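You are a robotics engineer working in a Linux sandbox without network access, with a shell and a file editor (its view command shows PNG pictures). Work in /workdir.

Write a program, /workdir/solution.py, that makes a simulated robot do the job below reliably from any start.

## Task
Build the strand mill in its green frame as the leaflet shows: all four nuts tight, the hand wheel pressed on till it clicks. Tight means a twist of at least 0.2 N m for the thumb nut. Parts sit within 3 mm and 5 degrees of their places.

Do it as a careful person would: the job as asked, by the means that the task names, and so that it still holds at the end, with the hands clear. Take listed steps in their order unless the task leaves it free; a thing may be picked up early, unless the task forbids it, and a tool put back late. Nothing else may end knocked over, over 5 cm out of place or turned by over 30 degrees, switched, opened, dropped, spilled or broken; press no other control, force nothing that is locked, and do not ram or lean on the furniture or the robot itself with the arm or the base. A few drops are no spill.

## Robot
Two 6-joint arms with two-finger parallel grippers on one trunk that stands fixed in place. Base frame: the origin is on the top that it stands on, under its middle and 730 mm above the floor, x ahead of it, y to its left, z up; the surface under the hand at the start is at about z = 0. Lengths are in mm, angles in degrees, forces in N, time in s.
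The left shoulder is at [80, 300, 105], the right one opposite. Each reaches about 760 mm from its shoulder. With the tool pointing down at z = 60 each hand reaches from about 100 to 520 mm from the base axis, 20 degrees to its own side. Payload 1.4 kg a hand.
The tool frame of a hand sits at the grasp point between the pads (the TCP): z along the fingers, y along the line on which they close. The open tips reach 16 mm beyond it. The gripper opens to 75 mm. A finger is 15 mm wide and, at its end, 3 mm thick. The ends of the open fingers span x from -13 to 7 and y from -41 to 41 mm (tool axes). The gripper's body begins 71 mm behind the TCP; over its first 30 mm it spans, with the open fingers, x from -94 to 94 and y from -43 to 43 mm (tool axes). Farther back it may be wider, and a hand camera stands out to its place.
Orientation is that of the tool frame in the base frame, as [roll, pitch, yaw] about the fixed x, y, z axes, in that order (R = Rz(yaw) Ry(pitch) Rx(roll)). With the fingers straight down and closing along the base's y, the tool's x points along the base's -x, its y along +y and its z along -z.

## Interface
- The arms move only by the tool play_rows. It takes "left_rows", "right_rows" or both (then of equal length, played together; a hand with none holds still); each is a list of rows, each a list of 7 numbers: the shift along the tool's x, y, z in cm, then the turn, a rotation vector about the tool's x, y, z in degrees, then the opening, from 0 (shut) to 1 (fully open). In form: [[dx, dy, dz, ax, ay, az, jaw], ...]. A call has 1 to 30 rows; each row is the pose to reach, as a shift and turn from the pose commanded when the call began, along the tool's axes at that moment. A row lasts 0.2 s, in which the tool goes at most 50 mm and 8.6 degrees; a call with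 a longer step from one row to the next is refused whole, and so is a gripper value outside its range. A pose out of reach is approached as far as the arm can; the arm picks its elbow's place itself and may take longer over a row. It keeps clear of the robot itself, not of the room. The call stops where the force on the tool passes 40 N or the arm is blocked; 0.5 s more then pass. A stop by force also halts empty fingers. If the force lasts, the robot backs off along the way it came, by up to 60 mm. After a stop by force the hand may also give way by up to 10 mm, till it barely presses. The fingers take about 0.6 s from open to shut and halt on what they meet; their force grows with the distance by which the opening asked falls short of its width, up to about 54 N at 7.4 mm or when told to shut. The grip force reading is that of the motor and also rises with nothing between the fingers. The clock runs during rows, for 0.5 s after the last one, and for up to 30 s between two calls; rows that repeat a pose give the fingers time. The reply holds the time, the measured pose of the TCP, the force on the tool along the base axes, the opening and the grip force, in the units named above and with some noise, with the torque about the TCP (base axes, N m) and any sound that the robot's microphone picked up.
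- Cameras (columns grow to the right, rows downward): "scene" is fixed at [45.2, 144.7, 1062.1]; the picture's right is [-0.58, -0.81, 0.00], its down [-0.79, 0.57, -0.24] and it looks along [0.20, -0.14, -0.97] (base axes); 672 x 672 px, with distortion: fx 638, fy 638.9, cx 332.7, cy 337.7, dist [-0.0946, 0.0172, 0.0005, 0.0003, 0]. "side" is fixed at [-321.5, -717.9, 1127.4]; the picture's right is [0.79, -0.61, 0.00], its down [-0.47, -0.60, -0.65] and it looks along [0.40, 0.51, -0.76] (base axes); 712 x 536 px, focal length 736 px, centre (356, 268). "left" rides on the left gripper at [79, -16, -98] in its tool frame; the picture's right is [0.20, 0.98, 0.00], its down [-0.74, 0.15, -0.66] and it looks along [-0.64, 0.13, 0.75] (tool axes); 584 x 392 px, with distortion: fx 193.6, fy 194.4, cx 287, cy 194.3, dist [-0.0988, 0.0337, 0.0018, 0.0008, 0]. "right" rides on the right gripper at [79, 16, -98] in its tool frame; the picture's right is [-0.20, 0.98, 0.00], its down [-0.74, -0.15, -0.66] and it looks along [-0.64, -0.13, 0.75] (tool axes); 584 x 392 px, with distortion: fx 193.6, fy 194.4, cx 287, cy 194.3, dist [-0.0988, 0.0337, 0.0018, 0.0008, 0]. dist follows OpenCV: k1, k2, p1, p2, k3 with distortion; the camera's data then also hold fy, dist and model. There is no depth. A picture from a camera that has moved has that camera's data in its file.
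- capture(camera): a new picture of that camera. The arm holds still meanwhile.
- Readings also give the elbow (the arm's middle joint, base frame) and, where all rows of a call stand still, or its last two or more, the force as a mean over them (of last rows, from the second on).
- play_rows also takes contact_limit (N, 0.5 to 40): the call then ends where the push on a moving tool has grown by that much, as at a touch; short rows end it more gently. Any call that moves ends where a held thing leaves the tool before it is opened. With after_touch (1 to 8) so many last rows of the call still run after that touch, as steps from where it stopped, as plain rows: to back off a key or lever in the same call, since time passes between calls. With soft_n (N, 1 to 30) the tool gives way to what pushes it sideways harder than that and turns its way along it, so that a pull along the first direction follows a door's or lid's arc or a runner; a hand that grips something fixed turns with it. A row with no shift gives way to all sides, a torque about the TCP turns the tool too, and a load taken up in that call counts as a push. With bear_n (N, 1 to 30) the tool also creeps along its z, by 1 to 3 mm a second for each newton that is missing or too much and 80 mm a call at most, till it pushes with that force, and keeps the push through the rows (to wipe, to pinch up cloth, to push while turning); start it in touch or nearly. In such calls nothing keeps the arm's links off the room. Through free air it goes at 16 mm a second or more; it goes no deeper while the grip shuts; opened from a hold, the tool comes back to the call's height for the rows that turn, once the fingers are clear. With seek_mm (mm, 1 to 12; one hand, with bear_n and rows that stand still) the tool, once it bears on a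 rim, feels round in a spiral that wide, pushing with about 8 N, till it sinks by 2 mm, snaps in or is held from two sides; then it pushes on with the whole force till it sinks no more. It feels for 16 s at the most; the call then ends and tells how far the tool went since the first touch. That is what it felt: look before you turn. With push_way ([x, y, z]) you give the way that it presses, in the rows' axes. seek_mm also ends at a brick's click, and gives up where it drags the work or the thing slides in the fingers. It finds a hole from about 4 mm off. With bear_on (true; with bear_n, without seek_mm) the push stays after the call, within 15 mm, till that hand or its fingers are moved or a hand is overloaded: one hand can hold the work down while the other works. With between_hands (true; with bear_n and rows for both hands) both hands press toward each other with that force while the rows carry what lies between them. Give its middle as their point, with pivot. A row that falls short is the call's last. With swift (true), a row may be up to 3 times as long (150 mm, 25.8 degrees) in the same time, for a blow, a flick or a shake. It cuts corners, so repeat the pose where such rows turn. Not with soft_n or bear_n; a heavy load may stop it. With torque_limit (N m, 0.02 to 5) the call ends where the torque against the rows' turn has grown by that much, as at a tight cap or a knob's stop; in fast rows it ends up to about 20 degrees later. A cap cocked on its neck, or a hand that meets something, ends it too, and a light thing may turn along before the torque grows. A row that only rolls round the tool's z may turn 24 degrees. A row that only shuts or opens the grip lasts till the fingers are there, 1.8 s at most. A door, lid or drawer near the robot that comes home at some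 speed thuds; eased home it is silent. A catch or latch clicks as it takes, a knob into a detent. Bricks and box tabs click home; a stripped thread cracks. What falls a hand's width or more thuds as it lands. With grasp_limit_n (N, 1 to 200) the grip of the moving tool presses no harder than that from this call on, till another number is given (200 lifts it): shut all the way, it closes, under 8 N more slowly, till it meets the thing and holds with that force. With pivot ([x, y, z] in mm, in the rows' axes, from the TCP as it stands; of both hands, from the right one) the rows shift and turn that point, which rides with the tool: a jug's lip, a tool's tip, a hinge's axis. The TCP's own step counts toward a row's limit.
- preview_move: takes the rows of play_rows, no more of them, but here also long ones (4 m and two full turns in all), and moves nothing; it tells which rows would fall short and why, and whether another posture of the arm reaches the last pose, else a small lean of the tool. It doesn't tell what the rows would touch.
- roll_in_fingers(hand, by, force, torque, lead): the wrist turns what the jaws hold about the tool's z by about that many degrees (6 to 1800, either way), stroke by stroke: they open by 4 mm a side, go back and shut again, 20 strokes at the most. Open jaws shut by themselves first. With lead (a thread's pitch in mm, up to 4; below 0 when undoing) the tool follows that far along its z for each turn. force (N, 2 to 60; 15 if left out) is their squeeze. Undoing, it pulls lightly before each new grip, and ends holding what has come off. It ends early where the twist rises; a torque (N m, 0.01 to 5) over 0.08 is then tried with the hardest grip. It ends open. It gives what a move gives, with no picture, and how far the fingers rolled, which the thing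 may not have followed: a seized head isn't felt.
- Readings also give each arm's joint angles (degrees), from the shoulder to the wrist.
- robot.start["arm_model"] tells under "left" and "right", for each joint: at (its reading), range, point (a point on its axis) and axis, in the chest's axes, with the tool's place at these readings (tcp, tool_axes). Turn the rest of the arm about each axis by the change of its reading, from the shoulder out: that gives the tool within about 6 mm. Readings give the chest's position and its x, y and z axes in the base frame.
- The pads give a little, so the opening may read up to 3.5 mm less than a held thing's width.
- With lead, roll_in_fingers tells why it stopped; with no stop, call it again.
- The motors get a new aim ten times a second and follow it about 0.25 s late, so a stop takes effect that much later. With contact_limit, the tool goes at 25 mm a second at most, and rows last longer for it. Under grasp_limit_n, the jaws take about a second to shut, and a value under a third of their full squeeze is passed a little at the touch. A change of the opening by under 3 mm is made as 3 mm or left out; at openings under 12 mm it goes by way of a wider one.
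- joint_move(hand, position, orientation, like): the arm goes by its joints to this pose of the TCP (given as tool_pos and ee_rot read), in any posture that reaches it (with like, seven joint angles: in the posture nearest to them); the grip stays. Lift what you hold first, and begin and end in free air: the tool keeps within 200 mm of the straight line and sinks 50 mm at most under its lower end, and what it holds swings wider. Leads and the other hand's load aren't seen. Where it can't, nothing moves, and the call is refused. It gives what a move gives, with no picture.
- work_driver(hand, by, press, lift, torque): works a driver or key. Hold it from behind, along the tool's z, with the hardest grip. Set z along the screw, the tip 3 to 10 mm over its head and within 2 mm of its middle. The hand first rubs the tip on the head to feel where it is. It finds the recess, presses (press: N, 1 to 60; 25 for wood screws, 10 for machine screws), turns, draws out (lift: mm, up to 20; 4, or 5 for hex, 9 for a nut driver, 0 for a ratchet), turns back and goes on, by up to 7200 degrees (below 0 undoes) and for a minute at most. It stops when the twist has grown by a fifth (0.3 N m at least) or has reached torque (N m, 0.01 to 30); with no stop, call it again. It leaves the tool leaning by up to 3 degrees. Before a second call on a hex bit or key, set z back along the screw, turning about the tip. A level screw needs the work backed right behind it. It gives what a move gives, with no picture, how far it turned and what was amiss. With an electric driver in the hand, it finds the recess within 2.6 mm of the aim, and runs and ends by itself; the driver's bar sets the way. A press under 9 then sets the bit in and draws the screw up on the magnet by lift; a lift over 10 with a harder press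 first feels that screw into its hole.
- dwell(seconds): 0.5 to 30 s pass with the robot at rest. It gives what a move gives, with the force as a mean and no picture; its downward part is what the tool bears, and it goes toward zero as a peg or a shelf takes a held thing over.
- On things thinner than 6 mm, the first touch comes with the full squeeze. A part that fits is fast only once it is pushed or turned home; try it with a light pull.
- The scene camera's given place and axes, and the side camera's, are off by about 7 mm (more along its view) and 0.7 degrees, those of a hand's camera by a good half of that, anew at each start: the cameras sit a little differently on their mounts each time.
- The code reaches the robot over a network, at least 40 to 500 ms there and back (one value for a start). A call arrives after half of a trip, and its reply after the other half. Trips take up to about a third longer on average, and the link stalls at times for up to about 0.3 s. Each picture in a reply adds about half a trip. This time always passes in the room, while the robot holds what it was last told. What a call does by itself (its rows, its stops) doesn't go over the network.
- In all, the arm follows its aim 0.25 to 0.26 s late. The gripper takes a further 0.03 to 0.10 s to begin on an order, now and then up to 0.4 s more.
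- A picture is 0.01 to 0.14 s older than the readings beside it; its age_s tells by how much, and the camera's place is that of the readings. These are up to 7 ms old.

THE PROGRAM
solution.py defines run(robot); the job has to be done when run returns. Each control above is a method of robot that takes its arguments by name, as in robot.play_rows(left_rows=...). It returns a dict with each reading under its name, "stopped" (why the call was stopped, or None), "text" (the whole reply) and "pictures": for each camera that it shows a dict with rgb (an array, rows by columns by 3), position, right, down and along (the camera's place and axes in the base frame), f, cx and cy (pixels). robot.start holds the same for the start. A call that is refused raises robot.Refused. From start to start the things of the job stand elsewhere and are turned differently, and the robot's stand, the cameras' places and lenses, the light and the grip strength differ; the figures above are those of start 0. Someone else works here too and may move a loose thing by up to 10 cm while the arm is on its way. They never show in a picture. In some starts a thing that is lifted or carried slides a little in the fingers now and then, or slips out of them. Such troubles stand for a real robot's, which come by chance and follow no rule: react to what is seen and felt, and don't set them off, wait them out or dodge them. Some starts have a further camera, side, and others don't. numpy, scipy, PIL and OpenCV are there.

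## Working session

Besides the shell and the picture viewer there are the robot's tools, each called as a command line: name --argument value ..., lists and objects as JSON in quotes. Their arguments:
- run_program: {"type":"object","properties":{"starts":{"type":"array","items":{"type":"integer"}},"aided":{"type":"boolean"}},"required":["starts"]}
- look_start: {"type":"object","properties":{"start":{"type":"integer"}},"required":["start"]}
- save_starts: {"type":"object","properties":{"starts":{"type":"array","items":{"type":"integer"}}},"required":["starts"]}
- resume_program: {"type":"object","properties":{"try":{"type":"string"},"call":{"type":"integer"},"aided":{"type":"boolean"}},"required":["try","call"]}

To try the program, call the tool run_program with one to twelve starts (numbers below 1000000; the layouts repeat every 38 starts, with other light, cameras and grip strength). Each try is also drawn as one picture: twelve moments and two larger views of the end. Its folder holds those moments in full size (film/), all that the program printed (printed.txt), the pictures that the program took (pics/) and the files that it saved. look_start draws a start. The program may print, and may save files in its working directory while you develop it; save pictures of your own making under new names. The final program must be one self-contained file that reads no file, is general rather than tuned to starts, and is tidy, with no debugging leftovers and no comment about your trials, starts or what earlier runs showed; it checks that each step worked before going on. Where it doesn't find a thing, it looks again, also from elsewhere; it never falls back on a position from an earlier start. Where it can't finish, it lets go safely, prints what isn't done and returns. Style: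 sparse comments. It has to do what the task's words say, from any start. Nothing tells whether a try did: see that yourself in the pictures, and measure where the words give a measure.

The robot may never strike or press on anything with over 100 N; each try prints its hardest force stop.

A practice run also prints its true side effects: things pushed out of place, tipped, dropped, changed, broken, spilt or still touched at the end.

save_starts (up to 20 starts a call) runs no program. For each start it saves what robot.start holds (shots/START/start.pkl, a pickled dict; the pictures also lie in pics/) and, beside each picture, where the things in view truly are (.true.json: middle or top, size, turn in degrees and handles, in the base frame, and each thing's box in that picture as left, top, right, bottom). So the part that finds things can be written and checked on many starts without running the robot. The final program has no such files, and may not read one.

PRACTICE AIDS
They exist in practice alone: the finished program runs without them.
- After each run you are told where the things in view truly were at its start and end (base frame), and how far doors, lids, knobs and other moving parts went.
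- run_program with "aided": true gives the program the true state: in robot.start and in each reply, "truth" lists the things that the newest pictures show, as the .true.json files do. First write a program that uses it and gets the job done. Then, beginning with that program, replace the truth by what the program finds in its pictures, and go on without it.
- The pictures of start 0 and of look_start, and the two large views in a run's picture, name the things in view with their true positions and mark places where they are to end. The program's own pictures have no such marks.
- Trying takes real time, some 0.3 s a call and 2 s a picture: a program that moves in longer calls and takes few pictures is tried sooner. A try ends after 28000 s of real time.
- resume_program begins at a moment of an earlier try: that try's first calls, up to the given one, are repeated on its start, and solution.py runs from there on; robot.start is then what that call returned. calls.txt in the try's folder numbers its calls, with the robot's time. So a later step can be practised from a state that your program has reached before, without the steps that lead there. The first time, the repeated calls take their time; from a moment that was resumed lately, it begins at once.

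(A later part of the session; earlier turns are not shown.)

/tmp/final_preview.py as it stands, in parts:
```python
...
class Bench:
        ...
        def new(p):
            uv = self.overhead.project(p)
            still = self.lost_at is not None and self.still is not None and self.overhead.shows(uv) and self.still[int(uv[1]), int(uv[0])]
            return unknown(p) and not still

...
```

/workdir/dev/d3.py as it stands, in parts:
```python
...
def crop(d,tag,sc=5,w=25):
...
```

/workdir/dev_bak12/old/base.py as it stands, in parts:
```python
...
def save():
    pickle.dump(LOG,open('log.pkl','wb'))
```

run_program --starts '[309,310,311,312,313,314,315,316]'

```text
start 309: the program ran to its end; ended at 1894 s after 1031 calls; force stops 0; side effects: none; picture: runs/057_start309/film.png
truly, at the start (base frame, mm): brass bearing block middle [162.0, 188.0, 13.0], turned -76.0 degrees; black spacer block middle [429.0, -55.0, 16.0], turned 8.0 degrees; brass bearing block middle [410.0, 230.0, 13.0], turned -71.0 degrees; brass bearing block middle [393.0, 320.0, 13.0], turned 120.0 degrees; black spacer block middle [214.0, 34.0, 16.0], turned -168.0 degrees; brass bearing block middle [263.0, 269.0, 13.0], turned -128.0 degrees; steel roller middle [253.0, 384.0, 25.0], turned 0.0 degrees; red rubber roller middle [317.0, 395.0, 25.0], turned 0.0 degrees; clamp bar middle [365.0, -96.0, 18.0], turned -90.0 degrees; clamp bar middle [365.0, -154.0, 18.0], turned -90.0 degrees; blue strand guide middle [335.0, -260.0, 46.0], turned -90.0 degrees; thumb nut middle [451.0, -208.0, 8.0], turned -44.0 degrees; thumb nut middle [298.0, -348.0, 8.0], turned 6.0 degrees; thumb nut middle [259.0, -227.0, 8.0], turned 45.0 degrees; thumb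 nut middle [185.0, 92.0, 8.0], turned -119.0 degrees; wooden hand wheel middle [248.0, -71.0, 16.0], turned 91.0 degrees
truly, at the end (base frame, mm): brass bearing block middle [335.0, 105.0, 58.0], turned -90.0 degrees; black spacer block middle [335.0, 15.0, 87.0], turned 90.0 degrees; brass bearing block middle [335.0, 105.0, 115.0], turned -90.0 degrees; brass bearing block middle [335.0, 15.0, 58.0], turned 90.0 degrees; black spacer block middle [335.0, 105.0, 87.0], turned -90.0 degrees; brass bearing block middle [335.0, 15.0, 115.0], turned -90.0 degrees; steel roller middle [335.0, 51.0, 71.0], turned -180.0 degrees; red rubber roller middle [335.0, 61.0, 102.0], turned -180.0 degrees; clamp bar middle [336.0, 105.0, 132.0], turned -90.0 degrees; clamp bar middle [335.0, 15.0, 132.0], turned -91.0 degrees; blue strand guide middle [276.0, 60.0, 57.0], turned -90.0 degrees; thumb nut middle [361.0, 15.0, 144.0], turned -16.0 degrees; thumb nut middle [309.0, 15.0, 144.0], turned 4.0 degrees; thumb nut middle [361.0, 105.0, 144.0], turned 62.0 degrees; thumb nut middle [309.0, 105.0, 144.0], turned -145.0 degrees; wooden hand wheel middle [336.0, -19.0, 71.0], turned 0.0 degrees
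The strand mill is built.

start 310: the program ran to its end; ended at 1948 s after 1025 calls; force stops 0; side effects: none; picture: runs/057_start310/film.png
truly, at the start (base frame, mm): brass bearing block middle [463.0, 211.0, 13.0], turned -123.0 degrees; black spacer block middle [174.0, 417.0, 16.0], turned -83.0 degrees; brass bearing block middle [283.0, 307.0, 13.0], turned -60.0 degrees; brass bearing block middle [192.0, 173.0, 13.0], turned 66.0 degrees; black spacer block middle [89.0, 42.0, 16.0], turned 113.0 degrees; brass bearing block middle [398.0, 242.0, 13.0], turned -61.0 degrees; steel roller middle [253.0, 434.0, 25.0], turned 0.0 degrees; red rubber roller middle [317.0, 445.0, 25.0], turned 0.0 degrees; clamp bar middle [365.0, -46.0, 18.0], turned -90.0 degrees; clamp bar middle [365.0, -104.0, 18.0], turned -90.0 degrees; blue strand guide middle [335.0, -210.0, 46.0], turned -90.0 degrees; thumb nut middle [199.0, 241.0, 8.0], turned 136.0 degrees; thumb nut middle [461.0, 9.0, 8.0], turned -106.0 degrees; thumb nut middle [427.0, 138.0, 8.0], turned 138.0 degrees; thumb nut middle [215.0, 41.0, 8.0], turned 57.0 degrees; wooden hand wheel middle [105.0, -84.0, 16.0], turned 95.0 degrees
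truly, at the end (base frame, mm): brass bearing block middle [335.0, 155.0, 58.0], turned -90.0 degrees; black spacer block middle [335.0, 65.0, 87.0], turned -90.0 degrees; brass bearing block middle [335.0, 155.0, 115.0], turned -90.0 degrees; brass bearing block middle [335.0, 65.0, 58.0], turned 90.0 degrees; black spacer block middle [335.0, 155.0, 87.0], turned -90.0 degrees; brass bearing block middle [335.0, 65.0, 115.0], turned 90.0 degrees; steel roller middle [335.0, 101.0, 71.0], turned -180.0 degrees; red rubber roller middle [335.0, 111.0, 102.0], turned -180.0 degrees; clamp bar middle [334.0, 155.0, 132.0], turned -90.0 degrees; clamp bar middle [334.0, 64.0, 132.0], turned -90.0 degrees; blue strand guide middle [277.0, 110.0, 57.0], turned -90.0 degrees; thumb nut middle [309.0, 155.0, 144.0], turned 83.0 degrees; thumb nut middle [309.0, 65.0, 144.0], turned -156.0 degrees; thumb nut middle [361.0, 155.0, 144.0], turned -154.0 degrees; thumb nut middle [361.0, 65.0, 144.0], turned 19.0 degrees; wooden hand wheel middle [336.0, 31.0, 71.0], turned 0.0 degrees
The strand mill is built.

start 311: the program ran to its end; ended at 1745 s after 934 calls; force stops 0; side effects: none; picture: runs/057_start311/film.png
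truly, at the start (base frame, mm): brass bearing block middle [202.0, -88.0, 13.0], turned -110.0 degrees; black spacer block middle [428.0, 343.0, 16.0], turned -171.0 degrees; brass bearing block middle [429.0, 100.0, 13.0], turned -65.0 degrees; brass bearing block middle [303.0, 203.0, 13.0], turned -142.0 degrees; black spacer block middle [384.0, 188.0, 16.0], turned 155.0 degrees; brass bearing block middle [237.0, 184.0, 13.0], turned -127.0 degrees; steel roller middle [253.0, 384.0, 25.0], turned 0.0 degrees; red rubber roller middle [317.0, 395.0, 25.0], turned 0.0 degrees; clamp bar middle [365.0, -96.0, 18.0], turned -90.0 degrees; clamp bar middle [365.0, -154.0, 18.0], turned -90.0 degrees; blue strand guide middle [335.0, -260.0, 46.0], turned -90.0 degrees; thumb nut middle [121.0, -99.0, 8.0], turned 48.0 degrees; thumb nut middle [492.0, -231.0, 8.0], turned 48.0 degrees; thumb nut middle [317.0, -327.0, 8.0], turned -150.0 degrees; thumb nut middle [136.0, -49.0, 8.0], turned 18.0 degrees; wooden hand wheel middle [153.0, -171.0, 16.0], turned 68.0 degrees
truly, at the end (base frame, mm): brass bearing block middle [335.0, 105.0, 58.0], turned -90.0 degrees; black spacer block middle [335.0, 105.0, 87.0], turned 90.0 degrees; brass bearing block middle [335.0, 15.0, 115.0], turned -90.0 degrees; brass bearing block middle [335.0, 15.0, 58.0], turned -90.0 degrees; black spacer block middle [335.0, 15.0, 87.0], turned -90.0 degrees; brass bearing block middle [335.0, 105.0, 115.0], turned -90.0 degrees; steel roller middle [335.0, 51.0, 71.0], turned 180.0 degrees; red rubber roller middle [335.0, 60.0, 102.0], turned 180.0 degrees; clamp bar middle [334.0, 105.0, 132.0], turned -90.0 degrees; clamp bar middle [336.0, 15.0, 132.0], turned -89.0 degrees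; blue strand guide middle [276.0, 60.0, 57.0], turned -90.0 degrees; thumb nut middle [361.0, 105.0, 144.0], turned 168.0 degrees; thumb nut middle [309.0, 15.0, 144.0], turned -42.0 degrees; thumb nut middle [361.0, 15.0, 144.0], turned 148.0 degrees; thumb nut middle [309.0, 105.0, 144.0], turned 156.0 degrees; wooden hand wheel middle [335.0, -19.0, 71.0], turned 180.0 degrees
The strand mill is built.

start 312: the program ran to its end; ended at 1994 s after 1079 calls; force stops 0; side effects: none; picture: runs/057_start312/film.png
truly, at the start (base frame, mm): brass bearing block middle [204.0, 147.0, 13.0], turned -18.0 degrees; black spacer block middle [80.0, 31.0, 16.0], turned 96.0 degrees; brass bearing block middle [427.0, 162.0, 13.0], turned -77.0 degrees; brass bearing block middle [243.0, 210.0, 13.0], turned -139.0 degrees; black spacer block middle [353.0, 135.0, 16.0], turned 112.0 degrees; brass bearing block middle [302.0, 142.0, 13.0], turned -105.0 degrees; steel roller middle [253.0, 334.0, 25.0], turned 0.0 degrees; red rubber roller middle [317.0, 345.0, 25.0], turned 0.0 degrees; clamp bar middle [365.0, -146.0, 18.0], turned -90.0 degrees; clamp bar middle [365.0, -204.0, 18.0], turned -90.0 degrees; blue strand guide middle [335.0, -310.0, 46.0], turned -90.0 degrees; thumb nut middle [212.0, -5.0, 8.0], turned -124.0 degrees; thumb nut middle [146.0, -157.0, 8.0], turned 114.0 degrees; thumb nut middle [272.0, -111.0, 8.0], turned 152.0 degrees; thumb nut middle [475.0, -214.0, 8.0], turned -71.0 degrees; wooden hand wheel middle [404.0, -81.0, 16.0], turned -131.0 degrees
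truly, at the end (base frame, mm): brass bearing block middle [335.0, 55.0, 58.0], turned 90.0 degrees; black spacer block middle [335.0, 55.0, 87.0], turned -90.0 degrees; brass bearing block middle [335.0, -35.0, 115.0], turned -90.0 degrees; brass bearing block middle [335.0, -35.0, 58.0], turned 90.0 degrees; black spacer block middle [335.0, -35.0, 87.0], turned -90.0 degrees; brass bearing block middle [335.0, 55.0, 115.0], turned -90.0 degrees; steel roller middle [335.0, 1.0, 71.0], turned -180.0 degrees; red rubber roller middle [335.0, 10.0, 102.0], turned -180.0 degrees; clamp bar middle [334.0, 55.0, 132.0], turned -90.0 degrees; clamp bar middle [334.0, -35.0, 132.0], turned -91.0 degrees; blue strand guide middle [277.0, 10.0, 57.0], turned 90.0 degrees; thumb nut middle [309.0, 55.0, 144.0], turned 172.0 degrees; thumb nut middle [361.0, -35.0, 144.0], turned -161.0 degrees; thumb nut middle [361.0, 55.0, 144.0], turned 124.0 degrees; thumb nut middle [309.0, -35.0, 144.0], turned -122.0 degrees; wooden hand wheel middle [336.0, -69.0, 71.0], turned -179.0 degrees
The strand mill is built.

start 313: the program ran to its end; ended at 1639 s after 949 calls; force stops 0; side effects: none; picture: runs/057_start313/film.png
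truly, at the start (base frame, mm): brass bearing block middle [264.0, -35.0, 13.0], turned 21.0 degrees; black spacer block middle [107.0, 445.0, 16.0], turned -115.0 degrees; brass bearing block middle [293.0, 294.0, 13.0], turned -104.0 degrees; brass bearing block middle [398.0, 505.0, 13.0], turned -101.0 degrees; black spacer block middle [425.0, 56.0, 16.0], turned 134.0 degrees; brass bearing block middle [361.0, 288.0, 13.0], turned -57.0 degrees; steel roller middle [253.0, 434.0, 25.0], turned 0.0 degrees; red rubber roller middle [317.0, 445.0, 25.0], turned 0.0 degrees; clamp bar middle [365.0, -46.0, 18.0], turned -90.0 degrees; clamp bar middle [365.0, -104.0, 18.0], turned -90.0 degrees; blue strand guide middle [335.0, -210.0, 46.0], turned -90.0 degrees; thumb nut middle [318.0, 238.0, 8.0], turned -51.0 degrees; thumb nut middle [219.0, 171.0, 8.0], turned 148.0 degrees; thumb nut middle [434.0, 190.0, 8.0], turned -132.0 degrees; thumb nut middle [103.0, -63.0, 8.0], turned 12.0 degrees; wooden hand wheel middle [240.0, -110.0, 16.0], turned 24.0 degrees
truly, at the end (base frame, mm): brass bearing block middle [335.0, 155.0, 58.0], turned 90.0 degrees; black spacer block middle [335.0, 65.0, 87.0], turned 90.0 degrees; brass bearing block middle [335.0, 65.0, 115.0], turned -90.0 degrees; brass bearing block middle [335.0, 65.0, 58.0], turned -90.0 degrees; black spacer block middle [335.0, 155.0, 87.0], turned 90.0 degrees; brass bearing block middle [335.0, 155.0, 115.0], turned -90.0 degrees; steel roller middle [335.0, 101.0, 71.0], turned 0.0 degrees; red rubber roller middle [335.0, 110.0, 102.0], turned 180.0 degrees; clamp bar middle [334.0, 155.0, 132.0], turned -91.0 degrees; clamp bar middle [334.0, 65.0, 132.0], turned -90.0 degrees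; blue strand guide middle [277.0, 110.0, 57.0], turned -90.0 degrees; thumb nut middle [361.0, 155.0, 144.0], turned -96.0 degrees; thumb nut middle [309.0, 155.0, 144.0], turned -145.0 degrees; thumb nut middle [361.0, 65.0, 144.0], turned -86.0 degrees; thumb nut middle [309.0, 65.0, 144.0], turned 111.0 degrees; wooden hand wheel middle [335.0, 31.0, 71.0], turned 0.0 degrees
The strand mill is built.

start 314: the program ran to its end; ended at 1947 s after 976 calls; force stops 0; side effects: none; picture: runs/057_start314/film.png
truly, at the start (base frame, mm): brass bearing block middle [201.0, 252.0, 13.0], turned 38.0 degrees; black spacer block middle [145.0, -108.0, 16.0], turned -10.0 degrees; brass bearing block middle [285.0, 19.0, 13.0], turned -91.0 degrees; brass bearing block middle [255.0, 122.0, 13.0], turned -151.0 degrees; black spacer block middle [320.0, 98.0, 16.0], turned -21.0 degrees; brass bearing block middle [386.0, 73.0, 13.0], turned -121.0 degrees; steel roller middle [253.0, 234.0, 25.0], turned 0.0 degrees; red rubber roller middle [317.0, 245.0, 25.0], turned 0.0 degrees; clamp bar middle [365.0, -246.0, 18.0], turned -90.0 degrees; clamp bar middle [365.0, -304.0, 18.0], turned -90.0 degrees; blue strand guide middle [335.0, -410.0, 46.0], turned -90.0 degrees; thumb nut middle [183.0, -284.0, 8.0], turned -128.0 degrees; thumb nut middle [468.0, -313.0, 8.0], turned 13.0 degrees; thumb nut middle [423.0, 4.0, 8.0], turned 2.0 degrees; thumb nut middle [439.0, -227.0, 8.0], turned 137.0 degrees; wooden hand wheel middle [214.0, -47.0, 16.0], turned -79.0 degrees
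truly, at the end (base frame, mm): brass bearing block middle [335.0, -45.0, 58.0], turned -90.0 degrees; black spacer block middle [335.0, -135.0, 87.0], turned -90.0 degrees; brass bearing block middle [335.0, -45.0, 115.0], turned -90.0 degrees; brass bearing block middle [335.0, -135.0, 58.0], turned 90.0 degrees; black spacer block middle [335.0, -45.0, 87.0], turned 90.0 degrees; brass bearing block middle [335.0, -135.0, 115.0], turned -90.0 degrees; steel roller middle [335.0, -99.0, 71.0], turned -180.0 degrees; red rubber roller middle [335.0, -91.0, 102.0], turned 180.0 degrees; clamp bar middle [335.0, -44.0, 132.0], turned -90.0 degrees; clamp bar middle [335.0, -135.0, 132.0], turned -91.0 degrees; blue strand guide middle [277.0, -90.0, 57.0], turned 90.0 degrees; thumb nut middle [361.0, -45.0, 144.0], turned 32.0 degrees; thumb nut middle [361.0, -135.0, 144.0], turned -38.0 degrees; thumb nut middle [309.0, -135.0, 144.0], turned -24.0 degrees; thumb nut middle [309.0, -45.0, 144.0], turned 77.0 degrees; wooden hand wheel middle [336.0, -169.0, 71.0], turned -180.0 degrees
The strand mill is built.

start 315: the program ran to its end; ended at 1839 s after 999 calls; force stops 0; side effects: none; picture: runs/057_start315/film.png
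truly, at the start (base frame, mm): brass bearing block middle [232.0, -184.0, 13.0], turned 44.0 degrees; black spacer block middle [117.0, -112.0, 16.0], turned -171.0 degrees; brass bearing block middle [289.0, 90.0, 13.0], turned -114.0 degrees; brass bearing block middle [427.0, -12.0, 13.0], turned -71.0 degrees; black spacer block middle [220.0, -80.0, 16.0], turned 89.0 degrees; brass bearing block middle [370.0, 158.0, 13.0], turned -89.0 degrees; steel roller middle [253.0, 234.0, 25.0], turned 0.0 degrees; red rubber roller middle [317.0, 245.0, 25.0], turned 0.0 degrees; clamp bar middle [365.0, -246.0, 18.0], turned -90.0 degrees; clamp bar middle [365.0, -304.0, 18.0], turned -90.0 degrees; blue strand guide middle [335.0, -410.0, 46.0], turned -90.0 degrees; thumb nut middle [425.0, -56.0, 8.0], turned -170.0 degrees; thumb nut middle [259.0, 31.0, 8.0], turned 178.0 degrees; thumb nut middle [446.0, -109.0, 8.0], turned 65.0 degrees; thumb nut middle [152.0, -47.0, 8.0], turned -166.0 degrees; wooden hand wheel middle [103.0, -484.0, 16.0], turned -5.0 degrees
truly, at the end (base frame, mm): brass bearing block middle [335.0, -45.0, 58.0], turned -90.0 degrees; black spacer block middle [335.0, -45.0, 87.0], turned -90.0 degrees; brass bearing block middle [335.0, -45.0, 115.0], turned -90.0 degrees; brass bearing block middle [335.0, -135.0, 58.0], turned -90.0 degrees; black spacer block middle [335.0, -135.0, 87.0], turned 90.0 degrees; brass bearing block middle [335.0, -135.0, 115.0], turned 91.0 degrees; steel roller middle [335.0, -99.0, 71.0], turned -180.0 degrees; red rubber roller middle [335.0, -89.0, 102.0], turned 0.0 degrees; clamp bar middle [335.0, -45.0, 132.0], turned -89.0 degrees; clamp bar middle [335.0, -135.0, 132.0], turned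 -92.0 degrees; blue strand guide middle [276.0, -90.0, 57.0], turned 90.0 degrees; thumb nut middle [309.0, -45.0, 144.0], turned 80.0 degrees; thumb nut middle [361.0, -135.0, 144.0], turned 122.0 degrees; thumb nut middle [309.0, -135.0, 144.0], turned -21.0 degrees; thumb nut middle [361.0, -45.0, 144.0], turned 120.0 degrees; wooden hand wheel middle [336.0, -169.0, 71.0], turned -180.0 degrees
The strand mill is built.

start 316: the program ran to its end; ended at 1739 s after 1012 calls; force stops 0; side effects: none; picture: runs/057_start316/film.png
truly, at the start (base frame, mm): brass bearing block middle [450.0, 261.0, 13.0], turned -97.0 degrees; black spacer block middle [276.0, -158.0, 16.0], turned 140.0 degrees; brass bearing block middle [400.0, 168.0, 13.0], turned -55.0 degrees; brass bearing block middle [214.0, 13.0, 13.0], turned -28.0 degrees; black spacer block middle [171.0, 4.0, 16.0], turned -8.0 degrees; brass bearing block middle [351.0, 211.0, 13.0], turned -108.0 degrees; steel roller middle [253.0, 334.0, 25.0], turned 0.0 degrees; red rubber roller middle [317.0, 345.0, 25.0], turned 0.0 degrees; clamp bar middle [365.0, -146.0, 18.0], turned -90.0 degrees; clamp bar middle [365.0, -204.0, 18.0], turned -90.0 degrees; blue strand guide middle [335.0, -310.0, 46.0], turned -90.0 degrees; thumb nut middle [176.0, -238.0, 8.0], turned 28.0 degrees; thumb nut middle [236.0, -346.0, 8.0], turned -138.0 degrees; thumb nut middle [115.0, -48.0, 8.0], turned -3.0 degrees; thumb nut middle [424.0, -66.0, 8.0], turned 53.0 degrees; wooden hand wheel middle [400.0, -407.0, 16.0], turned -84.0 degrees
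truly, at the end (base frame, mm): brass bearing block middle [335.0, 55.0, 58.0], turned -90.0 degrees; black spacer block middle [335.0, 55.0, 87.0], turned 90.0 degrees; brass bearing block middle [335.0, -35.0, 115.0], turned 90.0 degrees; brass bearing block middle [335.0, -35.0, 58.0], turned -90.0 degrees; black spacer block middle [335.0, -35.0, 87.0], turned -90.0 degrees; brass bearing block middle [335.0, 55.0, 115.0], turned -90.0 degrees; steel roller middle [335.0, 1.0, 71.0], turned -180.0 degrees; red rubber roller middle [335.0, 11.0, 102.0], turned -180.0 degrees; clamp bar middle [334.0, 55.0, 132.0], turned -90.0 degrees; clamp bar middle [335.0, -34.0, 132.0], turned -90.0 degrees; blue strand guide middle [276.0, 10.0, 57.0], turned 90.0 degrees; thumb nut middle [361.0, 55.0, 144.0], turned -175.0 degrees; thumb nut middle [361.0, -35.0, 144.0], turned 79.0 degrees; thumb nut middle [309.0, -35.0, 144.0], turned -82.0 degrees; thumb nut middle [309.0, 55.0, 144.0], turned -26.0 degrees; wooden hand wheel middle [336.0, -69.0, 71.0], turned -180.0 degrees
The strand mill is built.
```

```bash
cd /workdir; ls runs/057_start309 runs/057_start309/film; for s in 309 310 311 312 313 314 315 316; do echo "$s: $(cat runs/057_start$s/printed.txt | tail -2)  snaps: $(grep -ci 'snap\|click' runs/057_start$s/calls.txt)  thuds: $(grep -ci 'thud\|crack' runs/057_start$s/calls.txt)"; done; tail -3 runs/057_start309/calls.txt | cut -c1-300; md5sum solution.py
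```

```text
runs/057_start309:
calls.txt
film
film.png
pics
printed.txt
solution.py

runs/057_start309/film:
00_0s.png
01_51s.png
02_127s.png
03_200s.png
04_309s.png
05_588s.png
06_730s.png
07_1002s.png
08_1242s.png
09_1534s.png
10_1781s.png
11_1894s.png
309: The strand mill is built.  snaps: 0  thuds: 0
310: The strand mill is built.  snaps: 0  thuds: 0
311: The strand mill is built.  snaps: 0  thuds: 0
312: The strand mill is built.  snaps: 0  thuds: 0
313: The strand mill is built.  snaps: 0  thuds: 0
314: The strand mill is built.  snaps: 0  thuds: 0
315: The strand mill is built.  snaps: 0  thuds: 0
316: The strand mill is built.  snaps: 0  thuds: 0
1029 1888.1 s play_rows
1030 1888.2 s capture
1031 1894.4 s play_rows
e01f2d9399259ff93ecbc074cbdce258  solution.py
```

View /workdir/runs/057_start309/film.png

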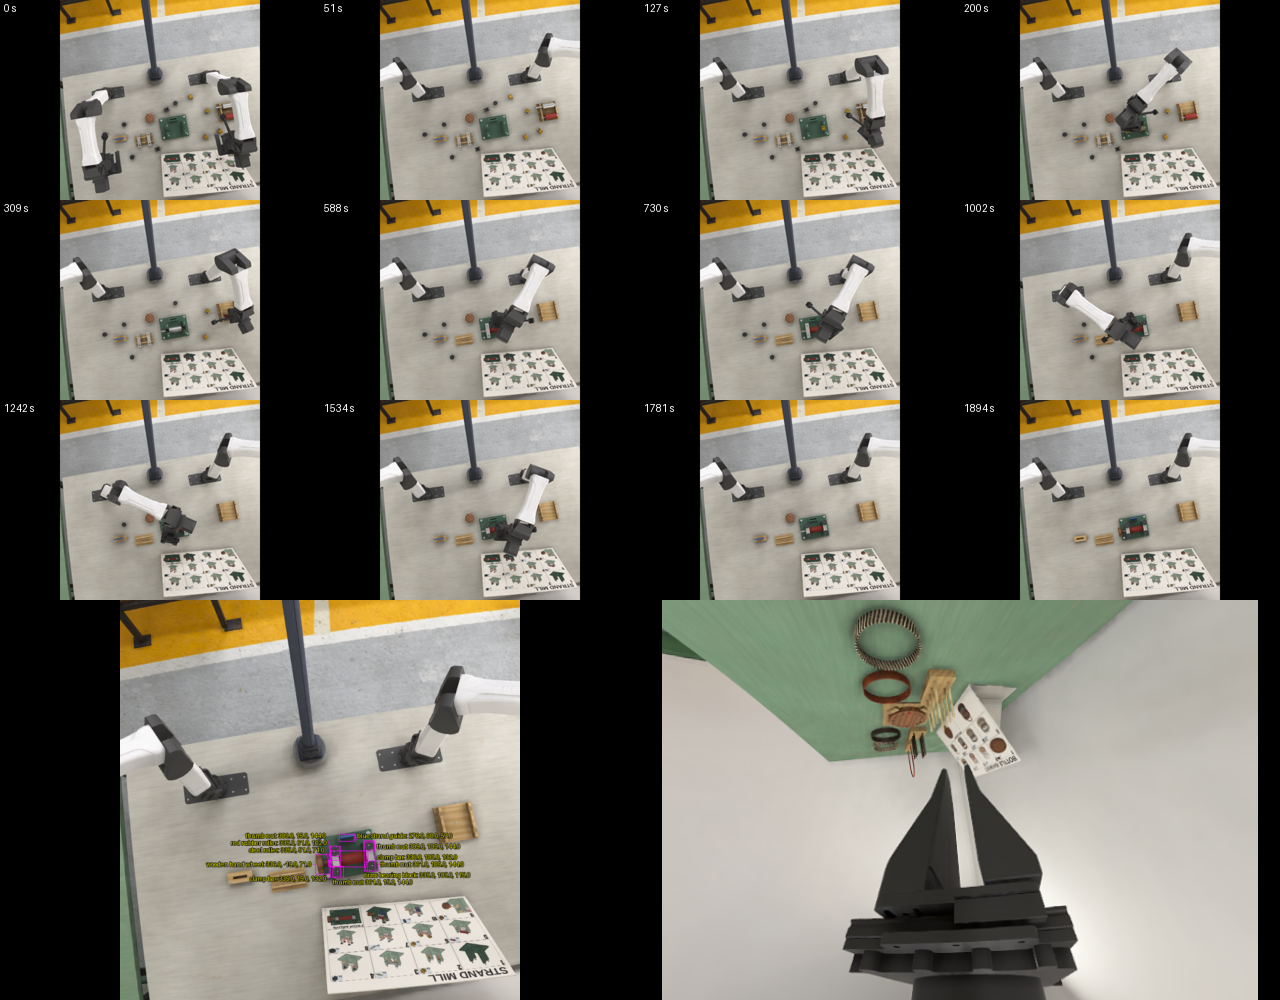

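run_program --starts '[317,318,319,321,322,323,324,325]'

```text
start 317: the program ran to its end; ended at 1907 s after 1104 calls; force stops 0; side effects: none; picture: runs/058_start317/film.png
truly, at the start (base frame, mm): brass bearing block middle [98.0, 13.0, 13.0], turned 17.0 degrees; black spacer block middle [447.0, 378.0, 16.0], turned -157.0 degrees; brass bearing block middle [244.0, 148.0, 13.0], turned -123.0 degrees; brass bearing block middle [323.0, 110.0, 13.0], turned -79.0 degrees; black spacer block middle [372.0, 105.0, 16.0], turned -122.0 degrees; brass bearing block middle [450.0, 34.0, 13.0], turned -88.0 degrees; steel roller middle [253.0, 284.0, 25.0], turned 0.0 degrees; red rubber roller middle [317.0, 295.0, 25.0], turned 0.0 degrees; clamp bar middle [365.0, -196.0, 18.0], turned -90.0 degrees; clamp bar middle [365.0, -254.0, 18.0], turned -90.0 degrees; blue strand guide middle [335.0, -360.0, 46.0], turned -90.0 degrees; thumb nut middle [169.0, -57.0, 8.0], turned -1.0 degrees; thumb nut middle [420.0, -80.0, 8.0], turned -72.0 degrees; thumb nut middle [201.0, -299.0, 8.0], turned 4.0 degrees; thumb nut middle [439.0, -279.0, 8.0], turned -68.0 degrees; wooden hand wheel middle [483.0, -392.0, 16.0], turned 172.0 degrees
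truly, at the end (base frame, mm): brass bearing block middle [335.0, 5.0, 58.0], turned -90.0 degrees; black spacer block middle [335.0, 5.0, 87.0], turned -90.0 degrees; brass bearing block middle [335.0, 5.0, 115.0], turned 90.0 degrees; brass bearing block middle [335.0, -85.0, 58.0], turned -90.0 degrees; black spacer block middle [335.0, -85.0, 87.0], turned -90.0 degrees; brass bearing block middle [335.0, -85.0, 115.0], turned -90.0 degrees; steel roller middle [335.0, -49.0, 71.0], turned -180.0 degrees; red rubber roller middle [335.0, -40.0, 102.0], turned 180.0 degrees; clamp bar middle [335.0, 5.0, 132.0], turned -91.0 degrees; clamp bar middle [334.0, -86.0, 132.0], turned -90.0 degrees; blue strand guide middle [277.0, -40.0, 57.0], turned -90.0 degrees; thumb nut middle [309.0, -85.0, 144.0], turned -79.0 degrees; thumb nut middle [361.0, 5.0, 144.0], turned 142.0 degrees; thumb nut middle [309.0, 5.0, 144.0], turned 94.0 degrees; thumb nut middle [361.0, -85.0, 144.0], turned -41.0 degrees; wooden hand wheel middle [336.0, -119.0, 71.0], turned -180.0 degrees
The strand mill is built.

start 318: the program ran to its end; ended at 1675 s after 930 calls; force stops 0; side effects: none; picture: runs/058_start318/film.png
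truly, at the start (base frame, mm): brass bearing block middle [45.0, 103.0, 13.0], turned 121.0 degrees; black spacer block middle [158.0, 207.0, 16.0], turned 20.0 degrees; brass bearing block middle [352.0, 229.0, 13.0], turned -120.0 degrees; brass bearing block middle [208.0, 238.0, 13.0], turned -53.0 degrees; black spacer block middle [294.0, 316.0, 16.0], turned -38.0 degrees; brass bearing block middle [363.0, 277.0, 13.0], turned -91.0 degrees; steel roller middle [253.0, 434.0, 25.0], turned 0.0 degrees; red rubber roller middle [317.0, 445.0, 25.0], turned 0.0 degrees; clamp bar middle [365.0, -46.0, 18.0], turned -90.0 degrees; clamp bar middle [365.0, -104.0, 18.0], turned -90.0 degrees; blue strand guide middle [335.0, -210.0, 46.0], turned -90.0 degrees; thumb nut middle [209.0, 110.0, 8.0], turned -1.0 degrees; thumb nut middle [444.0, 103.0, 8.0], turned -55.0 degrees; thumb nut middle [217.0, 5.0, 8.0], turned 133.0 degrees; thumb nut middle [444.0, 32.0, 8.0], turned 98.0 degrees; wooden hand wheel middle [136.0, -170.0, 16.0], turned 3.0 degrees
truly, at the end (base frame, mm): brass bearing block middle [335.0, 65.0, 58.0], turned -90.0 degrees; black spacer block middle [335.0, 65.0, 87.0], turned -90.0 degrees; brass bearing block middle [335.0, 65.0, 115.0], turned -90.0 degrees; brass bearing block middle [335.0, 155.0, 58.0], turned -90.0 degrees; black spacer block middle [335.0, 155.0, 87.0], turned -90.0 degrees; brass bearing block middle [335.0, 155.0, 115.0], turned -90.0 degrees; steel roller middle [335.0, 101.0, 71.0], turned 0.0 degrees; red rubber roller middle [335.0, 110.0, 102.0], turned -180.0 degrees; clamp bar middle [334.0, 155.0, 132.0], turned -90.0 degrees; clamp bar middle [334.0, 66.0, 132.0], turned -90.0 degrees; blue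 strand guide middle [277.0, 110.0, 57.0], turned -90.0 degrees; thumb nut middle [361.0, 65.0, 144.0], turned 72.0 degrees; thumb nut middle [361.0, 155.0, 144.0], turned -12.0 degrees; thumb nut middle [309.0, 155.0, 144.0], turned 97.0 degrees; thumb nut middle [309.0, 65.0, 144.0], turned 38.0 degrees; wooden hand wheel middle [335.0, 31.0, 71.0], turned 0.0 degrees
The strand mill is built.

start 319: the program ran to its end; ended at 1969 s after 1345 calls; force stops 0; side effects: none; picture: runs/058_start319/film.png
truly, at the start (base frame, mm): brass bearing block middle [213.0, 319.0, 13.0], turned -75.0 degrees; black spacer block middle [165.0, 196.0, 16.0], turned -173.0 degrees; brass bearing block middle [304.0, 315.0, 13.0], turned -91.0 degrees; brass bearing block middle [106.0, 563.0, 13.0], turned 44.0 degrees; black spacer block middle [372.0, 114.0, 16.0], turned -91.0 degrees; brass bearing block middle [227.0, 372.0, 13.0], turned -68.0 degrees; steel roller middle [203.0, 484.0, 25.0], turned 0.0 degrees; red rubber roller middle [267.0, 495.0, 25.0], turned 0.0 degrees; clamp bar middle [315.0, 4.0, 18.0], turned -90.0 degrees; clamp bar middle [315.0, -54.0, 18.0], turned -90.0 degrees; blue strand guide middle [285.0, -160.0, 46.0], turned -90.0 degrees; thumb nut middle [339.0, -110.0, 8.0], turned -60.0 degrees; thumb nut middle [18.0, -170.0, 8.0], turned -52.0 degrees; thumb nut middle [390.0, -41.0, 8.0], turned -113.0 degrees; thumb nut middle [380.0, 209.0, 8.0], turned -92.0 degrees; wooden hand wheel middle [187.0, -6.0, 16.0], turned -169.0 degrees
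truly, at the end (base frame, mm): brass bearing block middle [285.0, 115.0, 58.0], turned -90.0 degrees; black spacer block middle [285.0, 115.0, 87.0], turned 90.0 degrees; brass bearing block middle [285.0, 205.0, 115.0], turned -89.0 degrees; brass bearing block middle [285.0, 205.0, 58.0], turned -90.0 degrees; black spacer block middle [285.0, 205.0, 87.0], turned -90.0 degrees; brass bearing block middle [285.0, 115.0, 115.0], turned -90.0 degrees; steel roller middle [285.0, 151.0, 71.0], turned 0.0 degrees; red rubber roller middle [285.0, 160.0, 102.0], turned -180.0 degrees; clamp bar middle [284.0, 114.0, 132.0], turned -90.0 degrees; clamp bar middle [285.0, 205.0, 132.0], turned -91.0 degrees; blue strand guide middle [227.0, 160.0, 57.0], turned -90.0 degrees; thumb nut middle [311.0, 115.0, 144.0], turned -1.0 degrees; thumb nut middle [259.0, 115.0, 144.0], turned -60.0 degrees; thumb nut middle [259.0, 205.0, 144.0], turned -154.0 degrees; thumb nut middle [311.0, 205.0, 144.0], turned -35.0 degrees; wooden hand wheel middle [286.0, 81.0, 71.0], turned -180.0 degrees
The strand mill is built.

start 321: the program ran to its end; ended at 2010 s after 1025 calls; force stops 0; side effects: none; picture: runs/058_start321/film.png
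truly, at the start (base frame, mm): brass bearing block middle [458.0, 30.0, 13.0], turned 165.0 degrees; black spacer block middle [269.0, 127.0, 16.0], turned -66.0 degrees; brass bearing block middle [350.0, 119.0, 13.0], turned -94.0 degrees; brass bearing block middle [292.0, 177.0, 13.0], turned -142.0 degrees; black spacer block middle [192.0, -103.0, 16.0], turned -64.0 degrees; brass bearing block middle [423.0, 172.0, 13.0], turned -87.0 degrees; steel roller middle [253.0, 334.0, 25.0], turned 0.0 degrees; red rubber roller middle [317.0, 345.0, 25.0], turned 0.0 degrees; clamp bar middle [365.0, -146.0, 18.0], turned -90.0 degrees; clamp bar middle [365.0, -204.0, 18.0], turned -90.0 degrees; blue strand guide middle [335.0, -310.0, 46.0], turned -90.0 degrees; thumb nut middle [76.0, -163.0, 8.0], turned 110.0 degrees; thumb nut middle [181.0, -18.0, 8.0], turned -10.0 degrees; thumb nut middle [483.0, -296.0, 8.0], turned 11.0 degrees; thumb nut middle [384.0, -354.0, 8.0], turned 10.0 degrees; wooden hand wheel middle [418.0, -79.0, 16.0], turned 32.0 degrees
truly, at the end (base frame, mm): brass bearing block middle [335.0, -35.0, 58.0], turned 90.0 degrees; black spacer block middle [335.0, 55.0, 87.0], turned -90.0 degrees; brass bearing block middle [335.0, -35.0, 115.0], turned -90.0 degrees; brass bearing block middle [335.0, 55.0, 58.0], turned -90.0 degrees; black spacer block middle [335.0, -35.0, 87.0], turned -90.0 degrees; brass bearing block middle [335.0, 55.0, 115.0], turned -90.0 degrees; steel roller middle [335.0, 1.0, 71.0], turned 180.0 degrees; red rubber roller middle [335.0, 10.0, 102.0], turned -180.0 degrees; clamp bar middle [335.0, 55.0, 132.0], turned -90.0 degrees; clamp bar middle [336.0, -35.0, 132.0], turned -91.0 degrees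; blue strand guide middle [276.0, 10.0, 57.0], turned 90.0 degrees; thumb nut middle [361.0, 55.0, 144.0], turned 43.0 degrees; thumb nut middle [361.0, -35.0, 144.0], turned -100.0 degrees; thumb nut middle [309.0, -35.0, 144.0], turned -71.0 degrees; thumb nut middle [309.0, 55.0, 144.0], turned -26.0 degrees; wooden hand wheel middle [335.0, -69.0, 71.0], turned 180.0 degrees
The strand mill is built.

start 322: the program ran to its end; ended at 2019 s after 930 calls; force stops 0; side effects: none; picture: runs/058_start322/film.png
truly, at the start (base frame, mm): brass bearing block middle [302.0, 180.0, 13.0], turned -5.0 degrees; black spacer block middle [144.0, -33.0, 16.0], turned -70.0 degrees; brass bearing block middle [392.0, 155.0, 13.0], turned -76.0 degrees; brass bearing block middle [397.0, 272.0, 13.0], turned 38.0 degrees; black spacer block middle [423.0, -78.0, 16.0], turned -107.0 degrees; brass bearing block middle [355.0, 206.0, 13.0], turned -84.0 degrees; steel roller middle [253.0, 334.0, 25.0], turned 0.0 degrees; red rubber roller middle [317.0, 345.0, 25.0], turned 0.0 degrees; clamp bar middle [365.0, -146.0, 18.0], turned -90.0 degrees; clamp bar middle [365.0, -204.0, 18.0], turned -90.0 degrees; blue strand guide middle [335.0, -310.0, 46.0], turned -90.0 degrees; thumb nut middle [406.0, -277.0, 8.0], turned 47.0 degrees; thumb nut middle [234.0, -203.0, 8.0], turned 161.0 degrees; thumb nut middle [284.0, -446.0, 8.0], turned 173.0 degrees; thumb nut middle [217.0, 132.0, 8.0], turned 113.0 degrees; wooden hand wheel middle [265.0, -131.0, 16.0], turned 145.0 degrees
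truly, at the end (base frame, mm): brass bearing block middle [335.0, 55.0, 58.0], turned 90.0 degrees; black spacer block middle [335.0, 55.0, 87.0], turned 90.0 degrees; brass bearing block middle [335.0, -35.0, 115.0], turned -90.0 degrees; brass bearing block middle [335.0, -35.0, 58.0], turned 90.0 degrees; black spacer block middle [335.0, -35.0, 87.0], turned 90.0 degrees; brass bearing block middle [335.0, 55.0, 115.0], turned -89.0 degrees; steel roller middle [335.0, 1.0, 71.0], turned -180.0 degrees; red rubber roller middle [335.0, 10.0, 102.0], turned -180.0 degrees; clamp bar middle [335.0, 56.0, 132.0], turned -90.0 degrees; clamp bar middle [335.0, -35.0, 132.0], turned -90.0 degrees; blue strand guide middle [277.0, 10.0, 57.0], turned -91.0 degrees; thumb nut middle [361.0, -35.0, 144.0], turned -62.0 degrees; thumb nut middle [361.0, 55.0, 144.0], turned -155.0 degrees; thumb nut middle [309.0, -35.0, 144.0], turned 126.0 degrees; thumb nut middle [309.0, 55.0, 144.0], turned 142.0 degrees; wooden hand wheel middle [336.0, -69.0, 71.0], turned -180.0 degrees
The strand mill is built.

start 323: the program ran to its end; ended at 1642 s after 939 calls; force stops 0; side effects: none; picture: runs/058_start323/film.png
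truly, at the start (base frame, mm): brass bearing block middle [67.0, 449.0, 13.0], turned -76.0 degrees; black spacer block middle [145.0, 193.0, 16.0], turned 82.0 degrees; brass bearing block middle [378.0, 240.0, 13.0], turned -74.0 degrees; brass bearing block middle [216.0, 306.0, 13.0], turned 129.0 degrees; black spacer block middle [373.0, -4.0, 16.0], turned -6.0 degrees; brass bearing block middle [277.0, 333.0, 13.0], turned -129.0 degrees; steel roller middle [203.0, 434.0, 25.0], turned 0.0 degrees; red rubber roller middle [267.0, 445.0, 25.0], turned 0.0 degrees; clamp bar middle [315.0, -46.0, 18.0], turned -90.0 degrees; clamp bar middle [315.0, -104.0, 18.0], turned -90.0 degrees; blue strand guide middle [285.0, -210.0, 46.0], turned -90.0 degrees; thumb nut middle [271.0, 233.0, 8.0], turned -27.0 degrees; thumb nut middle [229.0, -1.0, 8.0], turned -86.0 degrees; thumb nut middle [403.0, -161.0, 8.0], turned 175.0 degrees; thumb nut middle [175.0, 35.0, 8.0], turned 82.0 degrees; wooden hand wheel middle [34.0, -140.0, 16.0], turned 35.0 degrees
truly, at the end (base frame, mm): brass bearing block middle [285.0, 65.0, 58.0], turned 90.0 degrees; black spacer block middle [285.0, 65.0, 87.0], turned 90.0 degrees; brass bearing block middle [285.0, 65.0, 115.0], turned -90.0 degrees; brass bearing block middle [285.0, 155.0, 58.0], turned 90.0 degrees; black spacer block middle [285.0, 155.0, 87.0], turned 90.0 degrees; brass bearing block middle [285.0, 155.0, 115.0], turned -90.0 degrees; steel roller middle [285.0, 101.0, 71.0], turned 0.0 degrees; red rubber roller middle [285.0, 111.0, 102.0], turned 180.0 degrees; clamp bar middle [285.0, 65.0, 132.0], turned -90.0 degrees; clamp bar middle [284.0, 156.0, 132.0], turned -90.0 degrees; blue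 strand guide middle [226.0, 110.0, 57.0], turned -90.0 degrees; thumb nut middle [259.0, 65.0, 144.0], turned -52.0 degrees; thumb nut middle [259.0, 155.0, 144.0], turned -113.0 degrees; thumb nut middle [311.0, 65.0, 144.0], turned -173.0 degrees; thumb nut middle [311.0, 155.0, 144.0], turned 112.0 degrees; wooden hand wheel middle [285.0, 31.0, 71.0], turned 0.0 degrees
The strand mill is built.

start 324: the program ran to its end; ended at 1757 s after 1050 calls; force stops 0; side effects: none; picture: runs/058_start324/film.png
truly, at the start (base frame, mm): brass bearing block middle [413.0, -63.0, 13.0], turned -86.0 degrees; black spacer block middle [273.0, 134.0, 16.0], turned 152.0 degrees; brass bearing block middle [327.0, 52.0, 13.0], turned -72.0 degrees; brass bearing block middle [441.0, -9.0, 13.0], turned 55.0 degrees; black spacer block middle [411.0, 155.0, 16.0], turned 101.0 degrees; brass bearing block middle [329.0, 139.0, 13.0], turned -114.0 degrees; steel roller middle [253.0, 234.0, 25.0], turned 0.0 degrees; red rubber roller middle [317.0, 245.0, 25.0], turned 0.0 degrees; clamp bar middle [365.0, -246.0, 18.0], turned -90.0 degrees; clamp bar middle [365.0, -304.0, 18.0], turned -90.0 degrees; blue strand guide middle [335.0, -410.0, 46.0], turned -90.0 degrees; thumb nut middle [220.0, -288.0, 8.0], turned -124.0 degrees; thumb nut middle [500.0, -395.0, 8.0], turned 113.0 degrees; thumb nut middle [451.0, -154.0, 8.0], turned 89.0 degrees; thumb nut middle [206.0, -174.0, 8.0], turned 9.0 degrees; wooden hand wheel middle [203.0, -415.0, 16.0], turned -24.0 degrees
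truly, at the end (base frame, mm): brass bearing block middle [335.0, -45.0, 58.0], turned -90.0 degrees; black spacer block middle [335.0, -135.0, 87.0], turned 90.0 degrees; brass bearing block middle [335.0, -135.0, 115.0], turned -89.0 degrees; brass bearing block middle [335.0, -135.0, 58.0], turned 90.0 degrees; black spacer block middle [335.0, -45.0, 87.0], turned 90.0 degrees; brass bearing block middle [335.0, -45.0, 115.0], turned -90.0 degrees; steel roller middle [335.0, -99.0, 71.0], turned -180.0 degrees; red rubber roller middle [335.0, -91.0, 102.0], turned 0.0 degrees; clamp bar middle [334.0, -45.0, 132.0], turned -89.0 degrees; clamp bar middle [336.0, -135.0, 132.0], turned -90.0 degrees; blue strand guide middle [276.0, -90.0, 57.0], turned 90.0 degrees; thumb nut middle [309.0, -45.0, 144.0], turned -105.0 degrees; thumb nut middle [361.0, -45.0, 144.0], turned 40.0 degrees; thumb nut middle [309.0, -135.0, 144.0], turned 11.0 degrees; thumb nut middle [361.0, -135.0, 144.0], turned -23.0 degrees; wooden hand wheel middle [336.0, -169.0, 71.0], turned 180.0 degrees
The strand mill is built.

start 325: the program ran to its end; ended at 1800 s after 1019 calls; force stops 0; side effects: none; picture: runs/058_start325/film.png
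truly, at the start (base frame, mm): brass bearing block middle [376.0, 400.0, 13.0], turned 77.0 degrees; black spacer block middle [114.0, 165.0, 16.0], turned 74.0 degrees; brass bearing block middle [389.0, 306.0, 13.0], turned -92.0 degrees; brass bearing block middle [52.0, 468.0, 13.0], turned -152.0 degrees; black spacer block middle [154.0, 279.0, 16.0], turned 19.0 degrees; brass bearing block middle [271.0, 273.0, 13.0], turned -100.0 degrees; steel roller middle [203.0, 484.0, 25.0], turned 0.0 degrees; red rubber roller middle [267.0, 495.0, 25.0], turned 0.0 degrees; clamp bar middle [315.0, 4.0, 18.0], turned -90.0 degrees; clamp bar middle [315.0, -54.0, 18.0], turned -90.0 degrees; blue strand guide middle [285.0, -160.0, 46.0], turned -90.0 degrees; thumb nut middle [173.0, 25.0, 8.0], turned -79.0 degrees; thumb nut middle [378.0, -190.0, 8.0], turned -154.0 degrees; thumb nut middle [85.0, 18.0, 8.0], turned 93.0 degrees; thumb nut middle [114.0, -41.0, 8.0], turned 143.0 degrees; wooden hand wheel middle [214.0, -66.0, 16.0], turned -81.0 degrees
truly, at the end (base frame, mm): brass bearing block middle [285.0, 205.0, 58.0], turned 90.0 degrees; black spacer block middle [285.0, 205.0, 87.0], turned 90.0 degrees; brass bearing block middle [285.0, 205.0, 115.0], turned -90.0 degrees; brass bearing block middle [285.0, 115.0, 58.0], turned 90.0 degrees; black spacer block middle [285.0, 115.0, 87.0], turned -90.0 degrees; brass bearing block middle [285.0, 115.0, 115.0], turned -90.0 degrees; steel roller middle [285.0, 151.0, 71.0], turned -180.0 degrees; red rubber roller middle [285.0, 160.0, 102.0], turned -180.0 degrees; clamp bar middle [284.0, 115.0, 132.0], turned -89.0 degrees; clamp bar middle [285.0, 206.0, 132.0], turned -90.0 degrees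; blue strand guide middle [227.0, 160.0, 57.0], turned -90.0 degrees; thumb nut middle [311.0, 115.0, 144.0], turned -7.0 degrees; thumb nut middle [259.0, 205.0, 144.0], turned -123.0 degrees; thumb nut middle [259.0, 115.0, 144.0], turned -149.0 degrees; thumb nut middle [311.0, 205.0, 144.0], turned -127.0 degrees; wooden hand wheel middle [285.0, 81.0, 71.0], turned -180.0 degrees
The strand mill is built.
```

```bash
cd /workdir; ls runs/058_start319/pics | head -8; for d in runs/057_* runs/058_*; do echo "$d scene pics: $(ls $d/pics | grep scene.png | tr '\n' ' ' | sed 's/_scene.png//g')  n=$(ls $d/pics/*.png | wc -l) $(cmp -s $d/solution.py solution.py && echo same)"; done
python3 - <<'EOF'
import glob
from PIL import Image, ImageDraw
ds=sorted(glob.glob('/workdir/runs/057_*')+glob.glob('/workdir/runs/058_*'))
W,H=390,300
m=Image.new('RGB',(4*W,4*H))
for i,d in enumerate(ds):
    ps=sorted([p for p in glob.glob(d+'/pics/*.png') if 'left' in p or 'right' in p], key=lambda p:int(p.split('/')[-1].split('_')[0]))
    im=Image.open(ps[-1]).convert('RGB'); w,h=im.size
    im=im.crop((int(w*0.22),0,int(w*0.78),int(h*0.66))).resize((W,H),Image.LANCZOS)
    ImageDraw.Draw(im).text((4,4),d[-3:]+' '+ps[-1].split('/')[-1],fill=(255,255,0))
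    m.paste(im,(i%4*W,i//4*H))
m.save('/workdir/m1.png')
EOF
```

```text
000_left.json
000_left.png
000_right.json
000_right.png
000_scene.json
000_scene.png
000_side.json
000_side.png
runs/057_start309 scene pics: 000 007 1014 954 961 964   n=182 same
runs/057_start310 scene pics: 000 007 036 040 044   n=176 same
runs/057_start311 scene pics: 000 007   n=160 same
runs/057_start312 scene pics: 000 007 199 202 205 287 290 293 337   n=224 same
runs/057_start313 scene pics: 000 007 036 040 044   n=171 same
runs/057_start314 scene pics: 000 007 401   n=174 same
runs/057_start315 scene pics: 000 007 141   n=180 same
runs/057_start316 scene pics: 000 007   n=171 same
runs/058_start317 scene pics: 000 007 1132 337   n=187 same
runs/058_start318 scene pics: 000 007   n=160 same
runs/058_start319 scene pics: 000 007   n=187 same
runs/058_start321 scene pics: 000 007 097 366   n=169 same
runs/058_start322 scene pics: 000 007   n=159 same
runs/058_start323 scene pics: 000 007 035   n=158 same
runs/058_start324 scene pics: 000 007 116 174   n=170 same
runs/058_start325 scene pics: 000 007 036 040 044 195   n=189 same
```

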